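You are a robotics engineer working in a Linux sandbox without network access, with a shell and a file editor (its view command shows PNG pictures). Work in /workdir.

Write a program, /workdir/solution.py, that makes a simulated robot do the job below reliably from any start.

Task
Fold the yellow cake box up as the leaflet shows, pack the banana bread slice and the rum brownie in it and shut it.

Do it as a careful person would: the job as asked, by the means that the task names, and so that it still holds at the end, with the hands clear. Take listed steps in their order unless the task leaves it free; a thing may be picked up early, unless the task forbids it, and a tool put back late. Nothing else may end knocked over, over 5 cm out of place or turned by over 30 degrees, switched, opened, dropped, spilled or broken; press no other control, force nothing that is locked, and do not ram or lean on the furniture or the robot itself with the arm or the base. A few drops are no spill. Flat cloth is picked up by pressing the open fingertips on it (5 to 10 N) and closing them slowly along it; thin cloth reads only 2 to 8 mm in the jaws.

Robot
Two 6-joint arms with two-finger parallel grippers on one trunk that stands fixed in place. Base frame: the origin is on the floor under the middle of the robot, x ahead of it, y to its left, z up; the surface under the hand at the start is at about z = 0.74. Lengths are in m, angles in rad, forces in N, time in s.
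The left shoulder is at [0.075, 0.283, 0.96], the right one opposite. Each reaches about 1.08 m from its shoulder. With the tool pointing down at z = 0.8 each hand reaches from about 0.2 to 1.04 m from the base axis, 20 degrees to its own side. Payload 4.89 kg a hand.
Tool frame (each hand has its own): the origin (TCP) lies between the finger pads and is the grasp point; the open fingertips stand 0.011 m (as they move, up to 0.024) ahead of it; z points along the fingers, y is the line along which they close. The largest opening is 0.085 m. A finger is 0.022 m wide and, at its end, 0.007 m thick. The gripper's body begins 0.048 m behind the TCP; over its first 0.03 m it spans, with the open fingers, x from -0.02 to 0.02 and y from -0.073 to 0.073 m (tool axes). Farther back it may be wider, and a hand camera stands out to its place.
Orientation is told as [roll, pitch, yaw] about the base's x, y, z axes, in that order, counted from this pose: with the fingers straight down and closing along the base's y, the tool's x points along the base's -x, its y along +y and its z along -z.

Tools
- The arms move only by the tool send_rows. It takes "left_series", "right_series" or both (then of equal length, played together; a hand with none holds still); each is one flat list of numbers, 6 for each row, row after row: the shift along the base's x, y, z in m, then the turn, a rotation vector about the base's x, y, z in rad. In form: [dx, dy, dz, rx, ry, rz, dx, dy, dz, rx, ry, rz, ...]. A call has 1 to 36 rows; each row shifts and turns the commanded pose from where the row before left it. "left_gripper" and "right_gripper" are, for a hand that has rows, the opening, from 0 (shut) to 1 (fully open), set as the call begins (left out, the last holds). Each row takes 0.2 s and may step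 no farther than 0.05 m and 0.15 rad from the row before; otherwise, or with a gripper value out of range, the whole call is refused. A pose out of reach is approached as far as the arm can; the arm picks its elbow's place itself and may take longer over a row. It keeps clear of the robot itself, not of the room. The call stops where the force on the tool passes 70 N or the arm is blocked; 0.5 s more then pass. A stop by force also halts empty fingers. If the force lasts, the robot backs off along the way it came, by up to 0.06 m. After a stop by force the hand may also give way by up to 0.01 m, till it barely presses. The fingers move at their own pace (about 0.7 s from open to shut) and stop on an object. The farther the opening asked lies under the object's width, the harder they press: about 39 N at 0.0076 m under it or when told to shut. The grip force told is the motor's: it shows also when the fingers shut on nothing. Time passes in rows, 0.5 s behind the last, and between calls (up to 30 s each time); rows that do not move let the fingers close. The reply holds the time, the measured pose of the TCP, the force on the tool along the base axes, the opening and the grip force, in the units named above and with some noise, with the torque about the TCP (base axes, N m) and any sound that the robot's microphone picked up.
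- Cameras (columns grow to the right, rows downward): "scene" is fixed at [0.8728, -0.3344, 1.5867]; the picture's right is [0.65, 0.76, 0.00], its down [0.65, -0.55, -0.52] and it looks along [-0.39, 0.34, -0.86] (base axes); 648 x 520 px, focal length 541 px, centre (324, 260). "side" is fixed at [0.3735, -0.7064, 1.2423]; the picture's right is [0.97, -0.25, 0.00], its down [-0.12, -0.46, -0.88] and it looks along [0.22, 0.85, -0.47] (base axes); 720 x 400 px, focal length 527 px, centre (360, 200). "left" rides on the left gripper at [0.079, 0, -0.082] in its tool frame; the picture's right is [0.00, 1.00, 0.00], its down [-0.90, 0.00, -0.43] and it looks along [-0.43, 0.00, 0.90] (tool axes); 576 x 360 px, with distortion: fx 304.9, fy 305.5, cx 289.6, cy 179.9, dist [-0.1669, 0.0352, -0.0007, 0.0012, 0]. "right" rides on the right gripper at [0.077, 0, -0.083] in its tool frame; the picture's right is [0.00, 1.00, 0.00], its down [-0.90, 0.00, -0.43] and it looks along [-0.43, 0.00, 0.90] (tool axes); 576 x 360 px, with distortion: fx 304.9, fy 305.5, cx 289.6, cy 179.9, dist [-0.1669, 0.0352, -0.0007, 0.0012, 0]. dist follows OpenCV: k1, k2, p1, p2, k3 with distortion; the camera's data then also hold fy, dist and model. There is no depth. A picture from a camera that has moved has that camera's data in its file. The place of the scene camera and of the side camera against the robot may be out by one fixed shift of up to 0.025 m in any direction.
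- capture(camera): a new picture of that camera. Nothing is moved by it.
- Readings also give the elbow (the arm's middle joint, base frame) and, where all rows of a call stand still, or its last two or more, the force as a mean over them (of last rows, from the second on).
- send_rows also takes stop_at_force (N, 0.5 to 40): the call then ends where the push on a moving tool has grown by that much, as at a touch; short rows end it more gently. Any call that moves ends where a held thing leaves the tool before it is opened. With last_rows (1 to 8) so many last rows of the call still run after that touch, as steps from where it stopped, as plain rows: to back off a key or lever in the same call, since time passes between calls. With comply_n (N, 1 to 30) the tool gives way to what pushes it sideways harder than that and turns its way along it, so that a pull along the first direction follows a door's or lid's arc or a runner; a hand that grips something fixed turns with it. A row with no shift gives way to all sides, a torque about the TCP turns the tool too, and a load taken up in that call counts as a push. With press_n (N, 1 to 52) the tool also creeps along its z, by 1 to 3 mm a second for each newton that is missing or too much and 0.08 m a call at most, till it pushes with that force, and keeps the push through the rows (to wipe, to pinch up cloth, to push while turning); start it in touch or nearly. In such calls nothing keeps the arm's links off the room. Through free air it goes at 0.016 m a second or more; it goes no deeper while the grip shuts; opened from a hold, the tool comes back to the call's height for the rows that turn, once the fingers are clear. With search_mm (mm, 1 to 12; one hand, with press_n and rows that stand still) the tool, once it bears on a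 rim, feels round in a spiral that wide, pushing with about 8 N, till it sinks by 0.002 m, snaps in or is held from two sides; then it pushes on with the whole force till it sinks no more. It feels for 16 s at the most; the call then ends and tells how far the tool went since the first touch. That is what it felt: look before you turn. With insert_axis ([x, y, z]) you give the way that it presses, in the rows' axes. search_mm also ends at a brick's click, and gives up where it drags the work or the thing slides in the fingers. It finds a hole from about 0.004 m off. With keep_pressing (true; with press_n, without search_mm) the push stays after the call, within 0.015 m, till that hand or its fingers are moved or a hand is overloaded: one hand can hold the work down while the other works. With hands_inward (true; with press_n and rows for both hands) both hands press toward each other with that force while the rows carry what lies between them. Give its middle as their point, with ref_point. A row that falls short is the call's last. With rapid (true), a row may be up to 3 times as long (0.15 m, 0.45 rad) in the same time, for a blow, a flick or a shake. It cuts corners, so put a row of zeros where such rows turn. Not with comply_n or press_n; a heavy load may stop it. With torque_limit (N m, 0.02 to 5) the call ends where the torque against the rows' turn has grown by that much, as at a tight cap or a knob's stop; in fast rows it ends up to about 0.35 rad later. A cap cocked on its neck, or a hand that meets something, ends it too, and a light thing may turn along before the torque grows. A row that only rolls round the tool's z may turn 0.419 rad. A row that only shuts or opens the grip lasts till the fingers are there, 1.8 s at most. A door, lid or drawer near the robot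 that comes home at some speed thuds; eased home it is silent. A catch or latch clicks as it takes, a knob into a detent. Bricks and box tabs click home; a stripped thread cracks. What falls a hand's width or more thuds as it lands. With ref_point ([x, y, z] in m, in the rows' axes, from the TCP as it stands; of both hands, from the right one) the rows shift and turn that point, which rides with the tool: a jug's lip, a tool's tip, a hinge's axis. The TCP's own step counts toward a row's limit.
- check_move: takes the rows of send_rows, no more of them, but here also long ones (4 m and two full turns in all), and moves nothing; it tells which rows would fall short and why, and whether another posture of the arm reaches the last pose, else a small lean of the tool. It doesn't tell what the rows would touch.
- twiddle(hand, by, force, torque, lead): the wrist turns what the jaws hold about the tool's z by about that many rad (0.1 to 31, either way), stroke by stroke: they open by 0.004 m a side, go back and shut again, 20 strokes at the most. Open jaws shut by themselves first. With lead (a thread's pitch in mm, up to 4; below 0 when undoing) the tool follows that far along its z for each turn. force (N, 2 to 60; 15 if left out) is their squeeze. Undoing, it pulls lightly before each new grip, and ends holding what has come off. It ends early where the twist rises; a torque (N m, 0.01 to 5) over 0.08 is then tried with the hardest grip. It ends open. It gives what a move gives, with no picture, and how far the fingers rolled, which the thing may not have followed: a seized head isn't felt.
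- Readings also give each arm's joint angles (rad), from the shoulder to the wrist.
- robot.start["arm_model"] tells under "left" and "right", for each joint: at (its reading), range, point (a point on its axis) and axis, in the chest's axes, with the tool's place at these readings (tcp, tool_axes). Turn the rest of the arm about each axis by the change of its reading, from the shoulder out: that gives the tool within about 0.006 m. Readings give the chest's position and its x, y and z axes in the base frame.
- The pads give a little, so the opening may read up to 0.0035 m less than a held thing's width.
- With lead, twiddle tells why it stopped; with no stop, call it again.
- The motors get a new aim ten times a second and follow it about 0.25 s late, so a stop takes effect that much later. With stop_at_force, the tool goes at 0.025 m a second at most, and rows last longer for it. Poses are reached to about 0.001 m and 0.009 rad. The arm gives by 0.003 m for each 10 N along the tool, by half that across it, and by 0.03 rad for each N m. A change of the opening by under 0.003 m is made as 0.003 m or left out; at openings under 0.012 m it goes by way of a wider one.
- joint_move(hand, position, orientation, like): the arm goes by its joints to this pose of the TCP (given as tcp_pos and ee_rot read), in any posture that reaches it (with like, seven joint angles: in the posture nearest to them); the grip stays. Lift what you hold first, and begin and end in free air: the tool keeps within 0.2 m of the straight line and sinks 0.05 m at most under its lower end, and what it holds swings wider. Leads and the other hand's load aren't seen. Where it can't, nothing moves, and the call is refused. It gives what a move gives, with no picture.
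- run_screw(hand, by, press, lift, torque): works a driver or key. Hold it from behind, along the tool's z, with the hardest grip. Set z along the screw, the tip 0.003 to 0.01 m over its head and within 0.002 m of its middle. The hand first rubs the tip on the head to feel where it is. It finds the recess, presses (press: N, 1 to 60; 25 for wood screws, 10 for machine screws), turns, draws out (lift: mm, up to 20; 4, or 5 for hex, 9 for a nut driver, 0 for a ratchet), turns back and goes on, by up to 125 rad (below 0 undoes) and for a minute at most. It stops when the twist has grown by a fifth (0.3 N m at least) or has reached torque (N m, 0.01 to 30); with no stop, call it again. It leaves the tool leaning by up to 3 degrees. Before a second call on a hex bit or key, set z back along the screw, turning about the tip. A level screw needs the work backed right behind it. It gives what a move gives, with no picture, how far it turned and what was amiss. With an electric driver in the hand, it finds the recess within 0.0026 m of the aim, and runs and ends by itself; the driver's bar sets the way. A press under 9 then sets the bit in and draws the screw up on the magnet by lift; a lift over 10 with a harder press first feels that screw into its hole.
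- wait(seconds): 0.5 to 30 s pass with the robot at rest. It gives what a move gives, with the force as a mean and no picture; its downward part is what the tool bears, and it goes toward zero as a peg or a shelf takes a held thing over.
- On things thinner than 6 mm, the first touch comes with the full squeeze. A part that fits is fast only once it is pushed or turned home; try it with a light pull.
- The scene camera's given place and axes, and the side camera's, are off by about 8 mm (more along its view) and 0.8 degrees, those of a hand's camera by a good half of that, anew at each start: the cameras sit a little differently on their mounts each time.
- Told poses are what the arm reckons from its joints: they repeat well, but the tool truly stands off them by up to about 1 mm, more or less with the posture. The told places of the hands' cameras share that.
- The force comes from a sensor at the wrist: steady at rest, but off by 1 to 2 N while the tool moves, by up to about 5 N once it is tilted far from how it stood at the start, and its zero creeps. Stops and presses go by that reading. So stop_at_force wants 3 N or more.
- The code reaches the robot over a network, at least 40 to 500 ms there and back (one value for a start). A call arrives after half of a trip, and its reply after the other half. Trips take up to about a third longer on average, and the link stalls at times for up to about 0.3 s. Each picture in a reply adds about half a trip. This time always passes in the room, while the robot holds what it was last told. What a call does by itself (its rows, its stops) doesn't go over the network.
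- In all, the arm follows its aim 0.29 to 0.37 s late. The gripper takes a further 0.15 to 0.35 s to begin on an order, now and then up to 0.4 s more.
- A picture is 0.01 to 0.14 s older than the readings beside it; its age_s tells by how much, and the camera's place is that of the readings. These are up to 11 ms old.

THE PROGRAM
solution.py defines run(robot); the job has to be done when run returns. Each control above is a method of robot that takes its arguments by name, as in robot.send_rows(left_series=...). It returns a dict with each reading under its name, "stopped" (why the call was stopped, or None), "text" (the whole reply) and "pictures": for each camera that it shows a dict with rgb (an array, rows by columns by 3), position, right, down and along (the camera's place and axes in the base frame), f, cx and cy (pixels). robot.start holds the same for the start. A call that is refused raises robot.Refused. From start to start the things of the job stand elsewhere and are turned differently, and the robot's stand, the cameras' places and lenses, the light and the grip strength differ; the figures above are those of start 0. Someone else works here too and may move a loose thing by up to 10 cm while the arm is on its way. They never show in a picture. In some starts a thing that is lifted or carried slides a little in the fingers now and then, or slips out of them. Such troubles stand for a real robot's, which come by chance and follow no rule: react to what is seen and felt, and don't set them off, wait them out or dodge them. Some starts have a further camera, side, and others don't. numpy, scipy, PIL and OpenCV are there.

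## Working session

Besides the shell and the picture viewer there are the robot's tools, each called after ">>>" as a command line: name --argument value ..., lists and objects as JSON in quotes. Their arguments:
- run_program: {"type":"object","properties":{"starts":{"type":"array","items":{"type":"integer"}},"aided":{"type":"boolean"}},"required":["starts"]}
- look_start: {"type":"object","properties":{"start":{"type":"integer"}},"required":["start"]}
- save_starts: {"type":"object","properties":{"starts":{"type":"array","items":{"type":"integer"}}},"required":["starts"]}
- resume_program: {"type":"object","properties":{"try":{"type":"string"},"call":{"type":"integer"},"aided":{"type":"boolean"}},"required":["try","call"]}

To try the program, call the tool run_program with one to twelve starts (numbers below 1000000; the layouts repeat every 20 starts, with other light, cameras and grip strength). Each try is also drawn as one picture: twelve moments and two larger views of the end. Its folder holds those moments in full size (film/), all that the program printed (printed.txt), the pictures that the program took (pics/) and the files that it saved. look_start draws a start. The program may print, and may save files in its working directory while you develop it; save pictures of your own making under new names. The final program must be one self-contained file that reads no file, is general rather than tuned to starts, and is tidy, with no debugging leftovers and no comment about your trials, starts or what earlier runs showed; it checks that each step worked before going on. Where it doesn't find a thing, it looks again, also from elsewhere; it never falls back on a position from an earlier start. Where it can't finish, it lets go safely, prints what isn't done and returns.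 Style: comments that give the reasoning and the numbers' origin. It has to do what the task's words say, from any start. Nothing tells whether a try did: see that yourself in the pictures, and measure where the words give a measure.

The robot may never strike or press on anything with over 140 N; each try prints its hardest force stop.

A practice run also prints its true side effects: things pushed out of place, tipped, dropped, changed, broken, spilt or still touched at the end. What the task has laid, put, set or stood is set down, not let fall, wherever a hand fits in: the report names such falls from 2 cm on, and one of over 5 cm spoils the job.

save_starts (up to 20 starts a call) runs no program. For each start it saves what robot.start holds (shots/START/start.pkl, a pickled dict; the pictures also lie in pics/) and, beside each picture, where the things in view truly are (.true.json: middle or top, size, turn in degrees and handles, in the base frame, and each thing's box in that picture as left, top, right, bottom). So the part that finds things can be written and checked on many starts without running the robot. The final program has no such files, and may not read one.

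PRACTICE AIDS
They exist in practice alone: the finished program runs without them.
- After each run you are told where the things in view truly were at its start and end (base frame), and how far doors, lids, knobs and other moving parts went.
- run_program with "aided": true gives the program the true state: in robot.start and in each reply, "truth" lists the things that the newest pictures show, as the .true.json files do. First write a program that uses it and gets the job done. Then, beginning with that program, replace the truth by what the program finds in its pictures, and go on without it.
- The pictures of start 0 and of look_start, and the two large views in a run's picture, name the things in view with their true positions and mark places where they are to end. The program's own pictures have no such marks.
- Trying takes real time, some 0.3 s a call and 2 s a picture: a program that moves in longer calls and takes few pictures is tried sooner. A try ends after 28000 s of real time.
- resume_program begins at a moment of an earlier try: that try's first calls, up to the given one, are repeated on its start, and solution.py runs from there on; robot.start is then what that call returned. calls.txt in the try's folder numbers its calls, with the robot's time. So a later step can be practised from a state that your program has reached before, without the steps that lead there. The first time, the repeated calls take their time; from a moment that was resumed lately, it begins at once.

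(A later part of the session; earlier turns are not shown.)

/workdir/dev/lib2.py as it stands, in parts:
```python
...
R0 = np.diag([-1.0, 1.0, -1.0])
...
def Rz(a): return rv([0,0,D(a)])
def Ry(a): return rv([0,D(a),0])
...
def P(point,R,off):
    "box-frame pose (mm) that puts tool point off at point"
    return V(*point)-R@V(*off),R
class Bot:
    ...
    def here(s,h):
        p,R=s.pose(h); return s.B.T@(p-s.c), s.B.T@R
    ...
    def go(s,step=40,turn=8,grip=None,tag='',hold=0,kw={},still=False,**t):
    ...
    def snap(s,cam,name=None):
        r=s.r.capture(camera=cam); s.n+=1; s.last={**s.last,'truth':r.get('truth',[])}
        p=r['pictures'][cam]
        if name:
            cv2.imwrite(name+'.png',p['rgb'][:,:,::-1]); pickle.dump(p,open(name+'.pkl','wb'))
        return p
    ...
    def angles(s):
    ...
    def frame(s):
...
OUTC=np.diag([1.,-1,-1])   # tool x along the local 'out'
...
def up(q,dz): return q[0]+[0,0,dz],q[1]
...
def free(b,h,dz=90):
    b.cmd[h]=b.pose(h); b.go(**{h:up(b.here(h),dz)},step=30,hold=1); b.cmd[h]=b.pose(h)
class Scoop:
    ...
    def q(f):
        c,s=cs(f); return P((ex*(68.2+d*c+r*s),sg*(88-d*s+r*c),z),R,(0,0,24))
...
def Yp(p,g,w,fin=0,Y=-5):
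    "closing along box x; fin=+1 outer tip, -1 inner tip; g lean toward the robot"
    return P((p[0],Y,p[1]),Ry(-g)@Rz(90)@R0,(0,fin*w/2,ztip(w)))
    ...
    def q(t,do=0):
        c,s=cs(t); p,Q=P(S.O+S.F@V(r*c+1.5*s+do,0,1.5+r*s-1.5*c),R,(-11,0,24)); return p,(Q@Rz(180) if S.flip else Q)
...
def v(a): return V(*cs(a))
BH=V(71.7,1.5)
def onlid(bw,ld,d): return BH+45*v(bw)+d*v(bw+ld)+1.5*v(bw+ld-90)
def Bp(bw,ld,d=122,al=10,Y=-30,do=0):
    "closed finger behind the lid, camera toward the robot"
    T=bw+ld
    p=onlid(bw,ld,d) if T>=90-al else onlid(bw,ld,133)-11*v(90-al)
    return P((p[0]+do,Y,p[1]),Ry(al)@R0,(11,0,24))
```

>>> resume_program --try "033_start7" --call 230 --aided true

```text
start 7: the program ran to its end; ended at 682 s after 31 calls; force stops 0; side effects: cake box front is still touched; cake box roll is still touched; cake box lid is still touched; cake box flap is still touched; picture: runs/037_start7/film.png
truly, at the start (base frame, m): yellow cake box middle [0.56, -0.007, 0.741], turned -87.0 degrees; banana bread slice middle [0.641, 0.279, 0.757], turned -108.0 degrees; yellow cake box inside top [0.562, -0.006, 0.743], turned -87.0 degrees; rum brownie middle [0.61, -0.298, 0.758], turned 121.0 degrees; white cake board middle [0.61, -0.298, 0.744], turned 117.0 degrees; yellow cake box right back ear middle [0.659, -0.111, 0.741], turned to 0.0 degrees (shut 90.0, open 0.0); yellow cake box right side middle [0.566, -0.116, 0.741], turned to 0.0 degrees (shut 90.0, open 0.0); yellow cake box right lid wing middle [0.751, -0.096, 0.741], turned to 0.0 degrees (shut 90.0, open 0.0); yellow cake box right front ear middle [0.469, -0.12, 0.741], turned to -0.0 degrees (shut 90.0, open 0.0); yellow cake box left side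 middle [0.555, 0.102, 0.741], turned to 0.0 degrees (shut 90.0, open 0.0); yellow cake box left front ear middle [0.458, 0.098, 0.741], turned to -0.0 degrees (shut 90.0, open 0.0); yellow cake box left back ear middle [0.649, 0.107, 0.741], turned to 0.0 degrees (shut 90.0, open 0.0); green cake board middle [0.641, 0.279, 0.744], turned -104.0 degrees; yellow cake box back wall middle [0.655, -0.002, 0.741], turned to -0.0 degrees (shut 90.0, open 0.0); yellow cake box front wall middle [0.466, -0.011, 0.741], turned to -0.0 degrees (shut 90.0, open 0.0); yellow cake box lid middle [0.743, 0.002, 0.741], turned to 0.0 degrees (shut 90.0, open 0.0)
truly, at the end (base frame, m): yellow cake box middle [0.566, -0.004, 0.742], turned -89.0 degrees; banana bread slice middle [0.641, 0.279, 0.757], turned -108.0 degrees; yellow cake box inside top [0.567, -0.004, 0.743], turned -89.0 degrees; rum brownie middle [0.61, -0.298, 0.758], turned 121.0 degrees; yellow cake box lid middle [0.579, -0.003, 0.819], turned to 60.3 degrees (shut 90.0, open 0.0); yellow cake box right lid wing middle [0.57, -0.082, 0.806], turned to 101.2 degrees (shut 90.0, open 0.0); yellow cake box lid flap middle [0.502, -0.005, 0.851], turned to 30.0 degrees (shut 90.0, open 0.0); yellow cake box wall top middle [0.498, -0.005, 0.786], turned to 91.8 degrees (shut 90.0, open 0.0); yellow cake box left lid wing middle [0.566, 0.075, 0.806], turned to 100.9 degrees (shut 90.0, open 0.0); yellow cake box front wall middle [0.494, -0.005, 0.764], turned to 90.5 degrees (shut 90.0, open 0.0); yellow cake box inner wall middle [0.502, -0.005, 0.764], turned to 87.2 degrees (shut 90.0, open 0.0); yellow cake box left side middle [0.564, 0.083, 0.764], turned to 89.6 degrees (shut 90.0, open 0.0); yellow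 cake box right side middle [0.568, -0.09, 0.764], turned to 89.6 degrees (shut 90.0, open 0.0); yellow cake box right back ear middle [0.634, -0.063, 0.764], turned to 93.3 degrees (shut 90.0, open 0.0); yellow cake box back wall middle [0.637, -0.002, 0.764], turned to 90.7 degrees (shut 90.0, open 0.0); yellow cake box left back ear middle [0.631, 0.059, 0.764], turned to 93.1 degrees (shut 90.0, open 0.0)
truly, parts that move: yellow cake box right back ear turns from 90 (shut) to 0 (open) degrees: 0 at the start, 0 to 93.4 on the way, 93.3 at the end; yellow cake box right side turns from 90 (shut) to 0 (open) degrees: 0 at the start, 0 to 89.6 on the way, 89.6 at the end; yellow cake box right lid wing turns from 90 (shut) to 0 (open) degrees: 0 at the start, 0 to 101.3 on the way, 101.2 at the end; yellow cake box right front ear turns from 90 (shut) to 0 (open) degrees: -0 at the start, -0 to -0 on the way, -0 at the end; yellow cake box left side turns from 90 (shut) to 0 (open) degrees: 0 at the start, 0 to 89.6 on the way, 89.6 at the end; yellow cake box left front ear turns from 90 (shut) to 0 (open) degrees: -0 at the start, -0 to -0 on the way, -0 at the end; yellow cake box left back ear turns from 90 (shut) to 0 (open) degrees: 0 at the start, 0 to 93.1 on the way, 93.1 at the end; yellow cake box back wall turns from 90 (shut) to 0 (open) degrees: -0 at the start, -0.1 to 90.7 on the way, 90.7 at the end
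frame [567.   -4.3 740. ] 2.17
[3] table r tip=(303 -28 1) e=(0.2 0.1 1.5) F=(0.0 -0.6 2.2) op=30/1 | IW=87 LBE=93 LF=4 LLW=102 LS=90 RBE=93 RLW=101 RS=90 WT=92
table at -0.52
[4] push r tip=(299 -29 1) e=(3.3 -0.5 0.8) F=(12.8 0.6 1.1) op=30/0 | 
[5] lift r tip=(298 -29 4) e=(2.8 -0.7 0.3) F=(12.4 2.0 -0.6) op=30/0 | LF=14
[6] swap r tip=(297 -32 3) e=(1.9 -0.5 0.9) F=(9.8 0.3 1.6) op=30/0 | 
[7] arc r tip=(258 -31 26) e=(0.3 -0.8 0.3) F=(4.4 -1.0 2.7) op=30/0 | LF=97
[8] back r tip=(285 -31 18) e=(-0.6 -0.8 -0.5) F=(-0.0 -0.6 1.5) op=30/0 | LF=49
[14] hold l tip=(-9 2 7) e=(0.5 -0.1 0.4) F=(-6.4 1.6 22.0) op=0/23 | FW=89
[16] raise r tip=(134 -30 176) e=(0.7 0.3 -0.1) F=(1.3 -0.6 1.9) op=0/23 | BW=49 LF=76 Ld=21
[17] back r tip=(243 -30 93) e=(-0.2 0.0 0.0) F=(2.0 0.3 2.4) op=0/23 | BW=15 LF=78 Ld=8
[18] bw r tip=(65 -31 167) e=(1.7 -0.6 1.2) F=(8.7 -0.8 2.5) op=0/23 | BW=71 LF=26 Ld=34
[20] back r tip=(222 -30 97) e=(-0.4 -0.3 -0.8) F=(0.3 -0.1 1.2) op=0/26 | BW=30 LF=29 Ld=16
[24] hold l tip=(-71 67 51) e=(1.4 -0.2 1.7) F=(-3.3 1.4 21.8) op=0/27 | FW=90
[25] bw r tip=(74 -30 168) e=(0.3 -0.2 0.5) F=(1.1 -0.9 1.3) op=0/26 | BW=70 Ld=31
[26] lid20 r tip=(42 -30 159) e=(-0.0 -0.0 -0.4) F=(0.3 -0.0 2.4) op=0/26 | BW=79 Ld=33
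[27] lid35 r tip=(26 -30 128) e=(-0.5 0.2 0.7) F=(1.1 -0.5 2.0) op=0/23 | BW=90 box=[-1.  0.  0.],-1,0
[28] lid50 r tip=(7 -30 110) e=(0.6 0.3 -0.5) F=(1.3 -0.9 2.6) op=0/23 | Ld=48 box=[-1.  0.  0.],-1,0
[29] lid62 r tip=(-5 -30 93) e=(0.0 -0.5 -0.1) F=(0.7 -0.3 2.4) op=0/23 | Ld=60 box=[-1.  0.  0.],-1,0
```

```bash
cd /workdir && cat >> dev/lib2.py <<'E'
def onflap(bw,ld,fl,r): return BH+45*v(bw)+133*v(bw+ld)+r*v(bw+ld+fl)+1.5*v(bw+ld+fl-90)
def Ap(ld,fl,r=22,g=45,Y=35,d=(0,0)):
    p=onflap(90,ld,fl,r)+d; k=np.interp(ld+fl,[125,145],[6.5,-6.5])
    return P((p[0],Y,p[1]),Ry(-g)@Rz(-90)@R0,(0,-k,24))
E
cat > dev/e23.py <<'E'
def run(robot):
    b=Bot(robot); b.snap('side'); b.frame()
    b.go(right=[Bp(90,64,d) for d in (80,60,42)],step=6,hold=2,tag='slide')
    free(b,'left',25); q=b.here('left'); b.go(left=(q[0]+[-50,10,50],q[1]))
    b.go(left=Ap(62,30,d=(-10,25)),tag='A')
    for ld,fl in ((62,30),(62,55),(62,80),(64,105),(70,108),(76,104)):
        b.go(left=Ap(ld,fl),right=Bp(90,ld+3,42),step=4,hold=2,tag=f'{ld},{fl}')
    b.snap('side','s1')
    b.go(left=Ap(76,104,d=(-30,15)),hold=1,tag='Aoff')
    for ld in (86,92,99):
        b.go(right=Bp(90,ld,42),step=2,hold=2,tag=f'lid{ld}')
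    b.snap('side','s2')
    b.go(right=up(Bp(90,90,42),40),step=4,hold=2,tag='off')
    b.last={**b.last,**robot.wait(seconds=5)}; b.snap('side','s3'); print(b.angles())
E
cat dev/lib2.py dev/e23.py > solution.py; tail -1 runs/037_start7/calls.txt
```

```text
261 681.4 s capture
```

>>> resume_program --try "037_start7" --call 261 --aided true

```text
start 7: the program ran to its end; ended at 718 s after 20 calls; force stops 0; side effects: cake box lid is still touched; picture: runs/038_start7/film.png
truly, at the start (base frame, m): yellow cake box middle [0.56, -0.007, 0.741], turned -87.0 degrees; banana bread slice middle [0.641, 0.279, 0.757], turned -108.0 degrees; yellow cake box inside top [0.562, -0.006, 0.743], turned -87.0 degrees; rum brownie middle [0.61, -0.298, 0.758], turned 121.0 degrees; white cake board middle [0.61, -0.298, 0.744], turned 117.0 degrees; yellow cake box right back ear middle [0.659, -0.111, 0.741], turned to 0.0 degrees (shut 90.0, open 0.0); yellow cake box right side middle [0.566, -0.116, 0.741], turned to 0.0 degrees (shut 90.0, open 0.0); yellow cake box right lid wing middle [0.751, -0.096, 0.741], turned to 0.0 degrees (shut 90.0, open 0.0); yellow cake box right front ear middle [0.469, -0.12, 0.741], turned to -0.0 degrees (shut 90.0, open 0.0); yellow cake box left side middle [0.555, 0.102, 0.741], turned to 0.0 degrees (shut 90.0, open 0.0); yellow cake box left front ear middle [0.458, 0.098, 0.741], turned to -0.0 degrees (shut 90.0, open 0.0); yellow cake box left back ear middle [0.649, 0.107, 0.741], turned to 0.0 degrees (shut 90.0, open 0.0); green cake board middle [0.641, 0.279, 0.744], turned -104.0 degrees; yellow cake box back wall middle [0.655, -0.002, 0.741], turned to -0.0 degrees (shut 90.0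, open 0.0); yellow cake box front wall middle [0.466, -0.011, 0.741], turned to -0.0 degrees (shut 90.0, open 0.0); yellow cake box lid middle [0.743, 0.002, 0.741], turned to 0.0 degrees (shut 90.0, open 0.0)
truly, at the end (base frame, m): yellow cake box middle [0.552, -0.004, 0.741], turned -92.0 degrees; banana bread slice middle [0.641, 0.279, 0.757], turned -108.0 degrees; yellow cake box inside top [0.554, -0.004, 0.743], turned -92.0 degrees; rum brownie middle [0.61, -0.298, 0.758], turned 121.0 degrees; yellow cake box lid middle [0.591, -0.006, 0.833], turned to 59.6 degrees (shut 90.0, open 0.0); yellow cake box wall top middle [0.484, -0.001, 0.786], turned to 91.8 degrees (shut 90.0, open 0.0); yellow cake box right lid wing middle [0.574, -0.084, 0.824], turned to 101.1 degrees (shut 90.0, open 0.0); yellow cake box front wall middle [0.48, -0.001, 0.764], turned to 89.4 degrees (shut 90.0, open 0.0); yellow cake box inner wall middle [0.487, -0.002, 0.764], turned to 87.3 degrees (shut 90.0, open 0.0); yellow cake box back wall middle [0.63, -0.007, 0.763], turned to 73.4 degrees (shut 90.0, open 0.0); yellow cake box right back ear middle [0.618, -0.068, 0.764], turned to 88.7 degrees (shut 90.0, open 0.0); yellow cake box lid flap middle [0.529, -0.003, 0.889], turned to 24.1 degrees (shut 90.0, open 0.0); yellow cake box left lid wing middle [0.58, 0.074, 0.824], turned to 100.9 degrees (shut 90.0, open 0.0); yellow cake box right side middle [0.549, -0.091, 0.764], turned to 89.6 degrees (shut 90.0, open 0.0); yellow cake box left back ear middle [0.623, 0.054, 0.764], turned to 88.4 degrees (shut 90.0, open 0.0); yellow cake box left side middle [0.556, 0.082, 0.764], turned to 89.5 degrees (shut 90.0, open 0.0)
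truly, parts that move: yellow cake box right back ear turns from 90 (shut) to 0 (open) degrees: 0 at the start, 0 to 93.4 on the way, 88.7 at the end; yellow cake box right side turns from 90 (shut) to 0 (open) degrees: 0 at the start, 0 to 89.6 on the way, 89.6 at the end; yellow cake box right lid wing turns from 90 (shut) to 0 (open) degrees: 0 at the start, 0 to 101.3 on the way, 101.1 at the end; yellow cake box right front ear turns from 90 (shut) to 0 (open) degrees: -0 at the start, -0 to -0 on the way, -0 at the end; yellow cake box left side turns from 90 (shut) to 0 (open) degrees: 0 at the start, 0 to 89.6 on the way, 89.5 at the end; yellow cake box left front ear turns from 90 (shut) to 0 (open) degrees: -0 at the start, -0 to -0 on the way, -0 at the end; yellow cake box left back ear turns from 90 (shut) to 0 (open) degrees: 0 at the start, 0 to 93.1 on the way, 88.4 at the end; yellow cake box back wall turns from 90 (shut) to 0 (open) degrees: -0 at the start, -0.1 to 90.7 on the way, 73.4 at the end
frame [565.8  -3.6 740. ] 1.27
[2] slide r tip=(45 -30 65) e=(-0.0 0.3 0.9) F=(-1.8 -1.1 7.1) op=0/23 | BW=88 FW=90 IW=87 LBE=93 LF=22 LLW=101 LS=90 Ld=66 RBE=93 RLW=101 RS=90 WT=92
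[5] A l tip=(-73 35 140) e=(0.4 0.4 0.7) F=(1.3 0.4 0.2) op=0/26 | BW=91 FW=89 LF=26 Ld=62
[6] 62,30 l tip=(-63 35 114) e=(-0.1 -0.0 0.1) F=(0.8 0.4 0.8) op=0/27 r tip=(46 -30 64) e=(0.4 0.5 0.3) F=(0.0 -0.3 3.9) op=0/24 | 
[7] 62,55 l tip=(-61 35 104) e=(-0.0 0.1 -0.5) F=(0.9 0.2 1.7) op=0/27 r tip=(46 -30 63) e=(0.6 0.5 -0.3) F=(0.1 -0.3 1.5) op=0/26 | LF=36 Ld=64
[8] 62,80 l tip=(-63 35 90) e=(0.2 -0.3 0.2) F=(1.3 -0.4 1.4) op=0/27 r tip=(45 -30 63) e=(-0.0 -0.5 -0.2) F=(-0.4 -0.6 1.2) op=0/26 | Ld=70 box=[ 4. -0. -0.],-0,0
[9] 64,105 l tip=(-59 35 79) e=(-0.8 0.2 -0.1) F=(1.4 0.1 1.3) op=0/27 r tip=(44 -30 62) e=(-0.4 0.0 0.1) F=(0.2 -0.4 1.7) op=0/26 | Ld=75 box=[11. -1. -0.],-1,0
[10] 70,108 l tip=(-60 35 66) e=(0.4 0.0 0.6) F=(1.4 0.1 1.2) op=0/26 r tip=(43 -30 59) e=(0.6 0.3 0.3) F=(0.2 0.1 2.4) op=0/26 | Ld=80 box=[12. -1. -0.],-1,0
[11] 76,104 l tip=(-63 35 52) e=(0.5 -0.0 0.3) F=(1.8 -0.3 0.5) op=0/27 r tip=(42 -30 54) e=(0.4 0.1 -0.2) F=(-0.3 -0.4 2.5) op=0/26 | Ld=84 box=[12. -1. -0.],-1,0
[13] Aoff l tip=(-94 35 66) e=(-0.9 -0.1 -1.4) F=(2.0 0.2 -0.1) op=0/27 | Ld=80 box=[12. -2. -0.],-1,0
[14] lid86 r tip=(41 -30 51) e=(-0.1 -0.1 2.1) F=(-0.4 -1.4 7.7) op=0/23 | LF=32 Ld=86 box=[12. -2. -0.],-1,0
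[15] lid92 r tip=(41 -30 51) e=(0.7 -0.2 5.9) F=(-0.7 -2.7 15.3) op=0/24 | BW=89 LF=22 Ld=88 box=[12. -2. -0.],-1,0
[16] lid99 r tip=(43 -30 50) e=(1.5 -0.1 10.3) F=(-0.7 -1.6 24.8) op=0/23 | BW=88 LF=6 Ld=90 box=[12. -1. -0.],-1,0
[18] off r tip=(41 -31 86) e=(0.2 -0.4 0.4) F=(0.2 -0.7 1.2) op=0/26 | BW=74 LBE=88 LF=24 Ld=60 RBE=89 box=[-14.  -0.  -0.],-3,0
box=[-14.  -0.  -0.],-3,0
```

```bash
cd /workdir
cat >> dev/lib2.py <<'E'
def cage1(bw,ld,g,w,Y,d=121,do=0):
    T=bw+ld
    p=onlid(bw,ld,d) if T>=90+g else onlid(bw,ld,133)-12*v(90+g)
    return Yp(p+[do,0],g,w,-1,Y)
def cage2(ld,fl,r,w,Y,gap=0):
    f=onflap(90,ld,fl,r); h=onlid(90,ld,0)+gap*v(ld); e=v(90+ld)
    t=(f-h)@e; n=np.linalg.norm(f-h-t*e); p=h+(t-np.sqrt(w*w-n*n))*e
    return Yp(f,np.degrees(np.arctan2(p[1]-f[1],p[0]-f[0])),w,1,Y)
E
cat > dev/e24.py <<'E'
def run(robot):
    b=Bot(robot); b.snap('side'); b.frame(); w=56; Y=-15
    q=b.here('right'); b.go(right=[(q[0]+[25,0,0],q[1]),(q[0]+[25,0,70],q[1])])
    free(b,'left',110)
    R=Ry(-25)@Rz(90)@Ry(20)@OUTC; q=P((-68,78,48),R,(11,3,24))
    b.go(left=[up(q,70),up(q,10)]); b.go(left=up(q,-1),step=4)
    b.go(left=up(q,-1),hold=6,tag='hold',kw=dict(press_n=25,keep_pressing=True,insert_axis=[0,0,-1]),still=True)
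    q=cage1(20,6,-10,w,Y,do=15)
    b.go(right=[up(q,90),q],grip={'right':w},tag='over')
    b.go(right=[cage1(a,0.38*a,-10,w,Y) for a in np.linspace(20,90,12)],hold=1,tag='bw')
    b.go(right=[cage1(90,46,-10,w,Y),cage1(90,56,-10,w,Y,118)],step=10,hold=1,tag='ld')
    b.snap('side','s1')
    for ld,fl,r in ((58,42,32),(60,60,29),(64,80,28),(68,104,28),(73,106,26),(78,102,20)):
        b.go(right=cage2(ld,fl,r,w,Y),step=4,turn=4,hold=2,tag=f'{ld},{fl}')
    b.snap('side','s2')
    for ld in (83,88,92):
        p=onlid(90,ld,80); b.go(right=Yp(p,np.degrees(np.arcsin((p[1]-54)/w)),w,-1,Y) if ld>90 else Yp(p,np.degrees(np.arcsin((p[1]-54)/w)),w,-1,Y),step=3,turn=3,hold=2,tag=f'lid{ld}')
    b.go(right=up(b.here('right'),50),step=5,hold=2,tag='off')
    b.last={**b.last,**robot.wait(seconds=5)}; b.snap('side','s3'); print(b.angles())
E
cat dev/lib2.py dev/e24.py > solution.py
```

```text
(no output)
```

>>> resume_program --try "037_start7" --call 247 --aided true

```text
start 7: the program ran to its end; ended at 703 s after 23 calls; force stops 0; side effects: cake box front is still touched; cake box roll is still touched; picture: runs/039_start7/film.png
truly, at the start (base frame, m): yellow cake box middle [0.56, -0.007, 0.741], turned -87.0 degrees; banana bread slice middle [0.641, 0.279, 0.757], turned -108.0 degrees; yellow cake box inside top [0.562, -0.006, 0.743], turned -87.0 degrees; rum brownie middle [0.61, -0.298, 0.758], turned 121.0 degrees; white cake board middle [0.61, -0.298, 0.744], turned 117.0 degrees; yellow cake box right back ear middle [0.659, -0.111, 0.741], turned to 0.0 degrees (shut 90.0, open 0.0); yellow cake box right side middle [0.566, -0.116, 0.741], turned to 0.0 degrees (shut 90.0, open 0.0); yellow cake box right lid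 wing middle [0.751, -0.096, 0.741], turned to 0.0 degrees (shut 90.0, open 0.0); yellow cake box right front ear middle [0.469, -0.12, 0.741], turned to -0.0 degrees (shut 90.0, open 0.0); yellow cake box left side middle [0.555, 0.102, 0.741], turned to 0.0 degrees (shut 90.0, open 0.0); yellow cake box left front ear middle [0.458, 0.098, 0.741], turned to -0.0 degrees (shut 90.0, open 0.0); yellow cake box left back ear middle [0.649, 0.107, 0.741], turned to 0.0 degrees (shut 90.0, open 0.0); green cake board middle [0.641, 0.279, 0.744], turned -104.0 degrees; yellow cake box back wall middle [0.655, -0.002, 0.741], turned to -0.0 degrees (shut 90.0, open 0.0); yellow cake box front wall middle [0.466, -0.011, 0.741], turned to -0.0 degrees (shut 90.0, open 0.0); yellow cake box lid middle [0.743, 0.002, 0.741], turned to 0.0 degrees (shut 90.0, open 0.0)
truly, at the end (base frame, m): yellow cake box middle [0.567, -0.004, 0.742], turned -88.0 degrees; banana bread slice middle [0.641, 0.279, 0.757], turned -108.0 degrees; yellow cake box inside top [0.569, -0.004, 0.743], turned -88.0 degrees; rum brownie middle [0.61, -0.298, 0.758], turned 121.0 degrees; yellow cake box wall top middle [0.499, -0.006, 0.786], turned to 91.8 degrees (shut 90.0, open 0.0); yellow cake box front wall middle [0.496, -0.006, 0.764], turned to 90.5 degrees (shut 90.0, open 0.0); yellow cake box inner wall middle [0.503, -0.006, 0.764], turned to 87.2 degrees (shut 90.0, open 0.0); yellow cake box left side middle [0.564, 0.083, 0.764], turned to 89.6 degrees (shut 90.0, open 0.0); yellow cake box right front ear middle [0.501, -0.064, 0.764], turned to 90.0 degrees (shut 90.0, open 0.0); yellow cake box right side middle [0.57, -0.09, 0.764], turned to 89.6 degrees (shut 90.0, open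 0.0); yellow cake box right back ear middle [0.636, -0.063, 0.764], turned to 93.3 degrees (shut 90.0, open 0.0); yellow cake box left back ear middle [0.632, 0.059, 0.764], turned to 93.1 degrees (shut 90.0, open 0.0); yellow cake box back wall middle [0.661, -0.001, 0.747], turned to 13.4 degrees (shut 90.0, open 0.0); yellow cake box lid middle [0.746, 0.002, 0.772], turned to 3.6 degrees (shut 90.0, open 0.0); yellow cake box right lid wing middle [0.746, -0.077, 0.788], turned to 101.2 degrees (shut 90.0, open 0.0); yellow cake box left lid wing middle [0.742, 0.08, 0.788], turned to 101.6 degrees (shut 90.0, open 0.0)
truly, parts that move: yellow cake box right back ear turns from 90 (shut) to 0 (open) degrees: 0 at the start, 0 to 93.4 on the way, 93.3 at the end; yellow cake box right side turns from 90 (shut) to 0 (open) degrees: 0 at the start, 0 to 89.6 on the way, 89.6 at the end; yellow cake box right lid wing turns from 90 (shut) to 0 (open) degrees: 0 at the start, 0 to 101.3 on the way, 101.2 at the end; yellow cake box right front ear turns from 90 (shut) to 0 (open) degrees: -0 at the start, -0 to 90 on the way, 90 at the end; yellow cake box left side turns from 90 (shut) to 0 (open) degrees: 0 at the start, 0 to 89.6 on the way, 89.6 at the end; yellow cake box left front ear turns from 90 (shut) to 0 (open) degrees: -0 at the start, -0 to -0 on the way, -0 at the end; yellow cake box left back ear turns from 90 (shut) to 0 (open) degrees: 0 at the start, 0 to 93.1 on the way, 93.1 at the end; yellow cake box back wall turns from 90 (shut) to 0 (open) degrees: -0 at the start, -0.1 to 48.8 on the way, 13.4 at the end
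frame [566.8  -3.6 740. ] 1.99
[6] hold l tip=(-71 68 51) e=(0.7 0.2 1.5) F=(-1.7 1.5 21.8) op=0/26 | BW=16 FW=90 IW=87 LBE=93 LF=49 LLW=102 LS=90 Ld=7 RLW=101 RS=90 WT=92
[7] over r tip=(220 -14 67) e=(0.4 0.9 0.3) F=(0.5 -0.2 1.8) op=56/0 | BW=10 LF=46 Ld=3 RBE=93
[8] bw r tip=(-22 -15 152) e=(0.3 0.0 -0.3) F=(0.6 -0.8 1.5) op=56/0 | BW=13
[9] ld r tip=(-53 -14 118) e=(-0.2 0.8 -0.3) F=(-0.1 0.1 2.4) op=56/0 | 
[11] 58,42 r tip=(-45 -16 109) e=(0.3 -0.7 0.2) F=(-0.0 -0.7 1.7) op=56/0 | 
[12] 60,60 r tip=(-42 -15 99) e=(-0.3 0.1 -0.0) F=(0.4 -0.2 1.4) op=56/0 | 
[13] 64,80 r tip=(-37 -14 86) e=(0.5 0.5 0.1) F=(2.0 -0.6 1.3) op=56/0 | 
[14] 68,104 r tip=(-30 -15 73) e=(-0.6 -0.5 -0.1) F=(1.4 0.2 0.8) op=56/0 | 
[15] 73,106 r tip=(-30 -16 64) e=(0.0 -0.5 -0.7) F=(1.6 0.1 0.5) op=56/0 | 
[16] 78,102 r tip=(-32 -15 60) e=(0.5 0.1 0.8) F=(1.6 -0.1 0.0) op=56/0 | 
[18] lid83 r tip=(-35 -15 56) e=(-0.0 0.2 0.1) F=(1.2 -0.3 0.7) op=56/0 | 
[19] lid88 r tip=(-37 -15 53) e=(-0.8 -0.2 0.1) F=(0.1 -0.6 1.0) op=56/0 | 
[20] lid92 r tip=(-36 -15 49) e=(-0.3 -0.1 -0.2) F=(-0.9 -0.5 1.6) op=56/0 | 
[21] off r tip=(-35 -15 99) e=(0.8 -0.2 -0.7) F=(-0.3 -0.5 0.8) op=56/0 |
```

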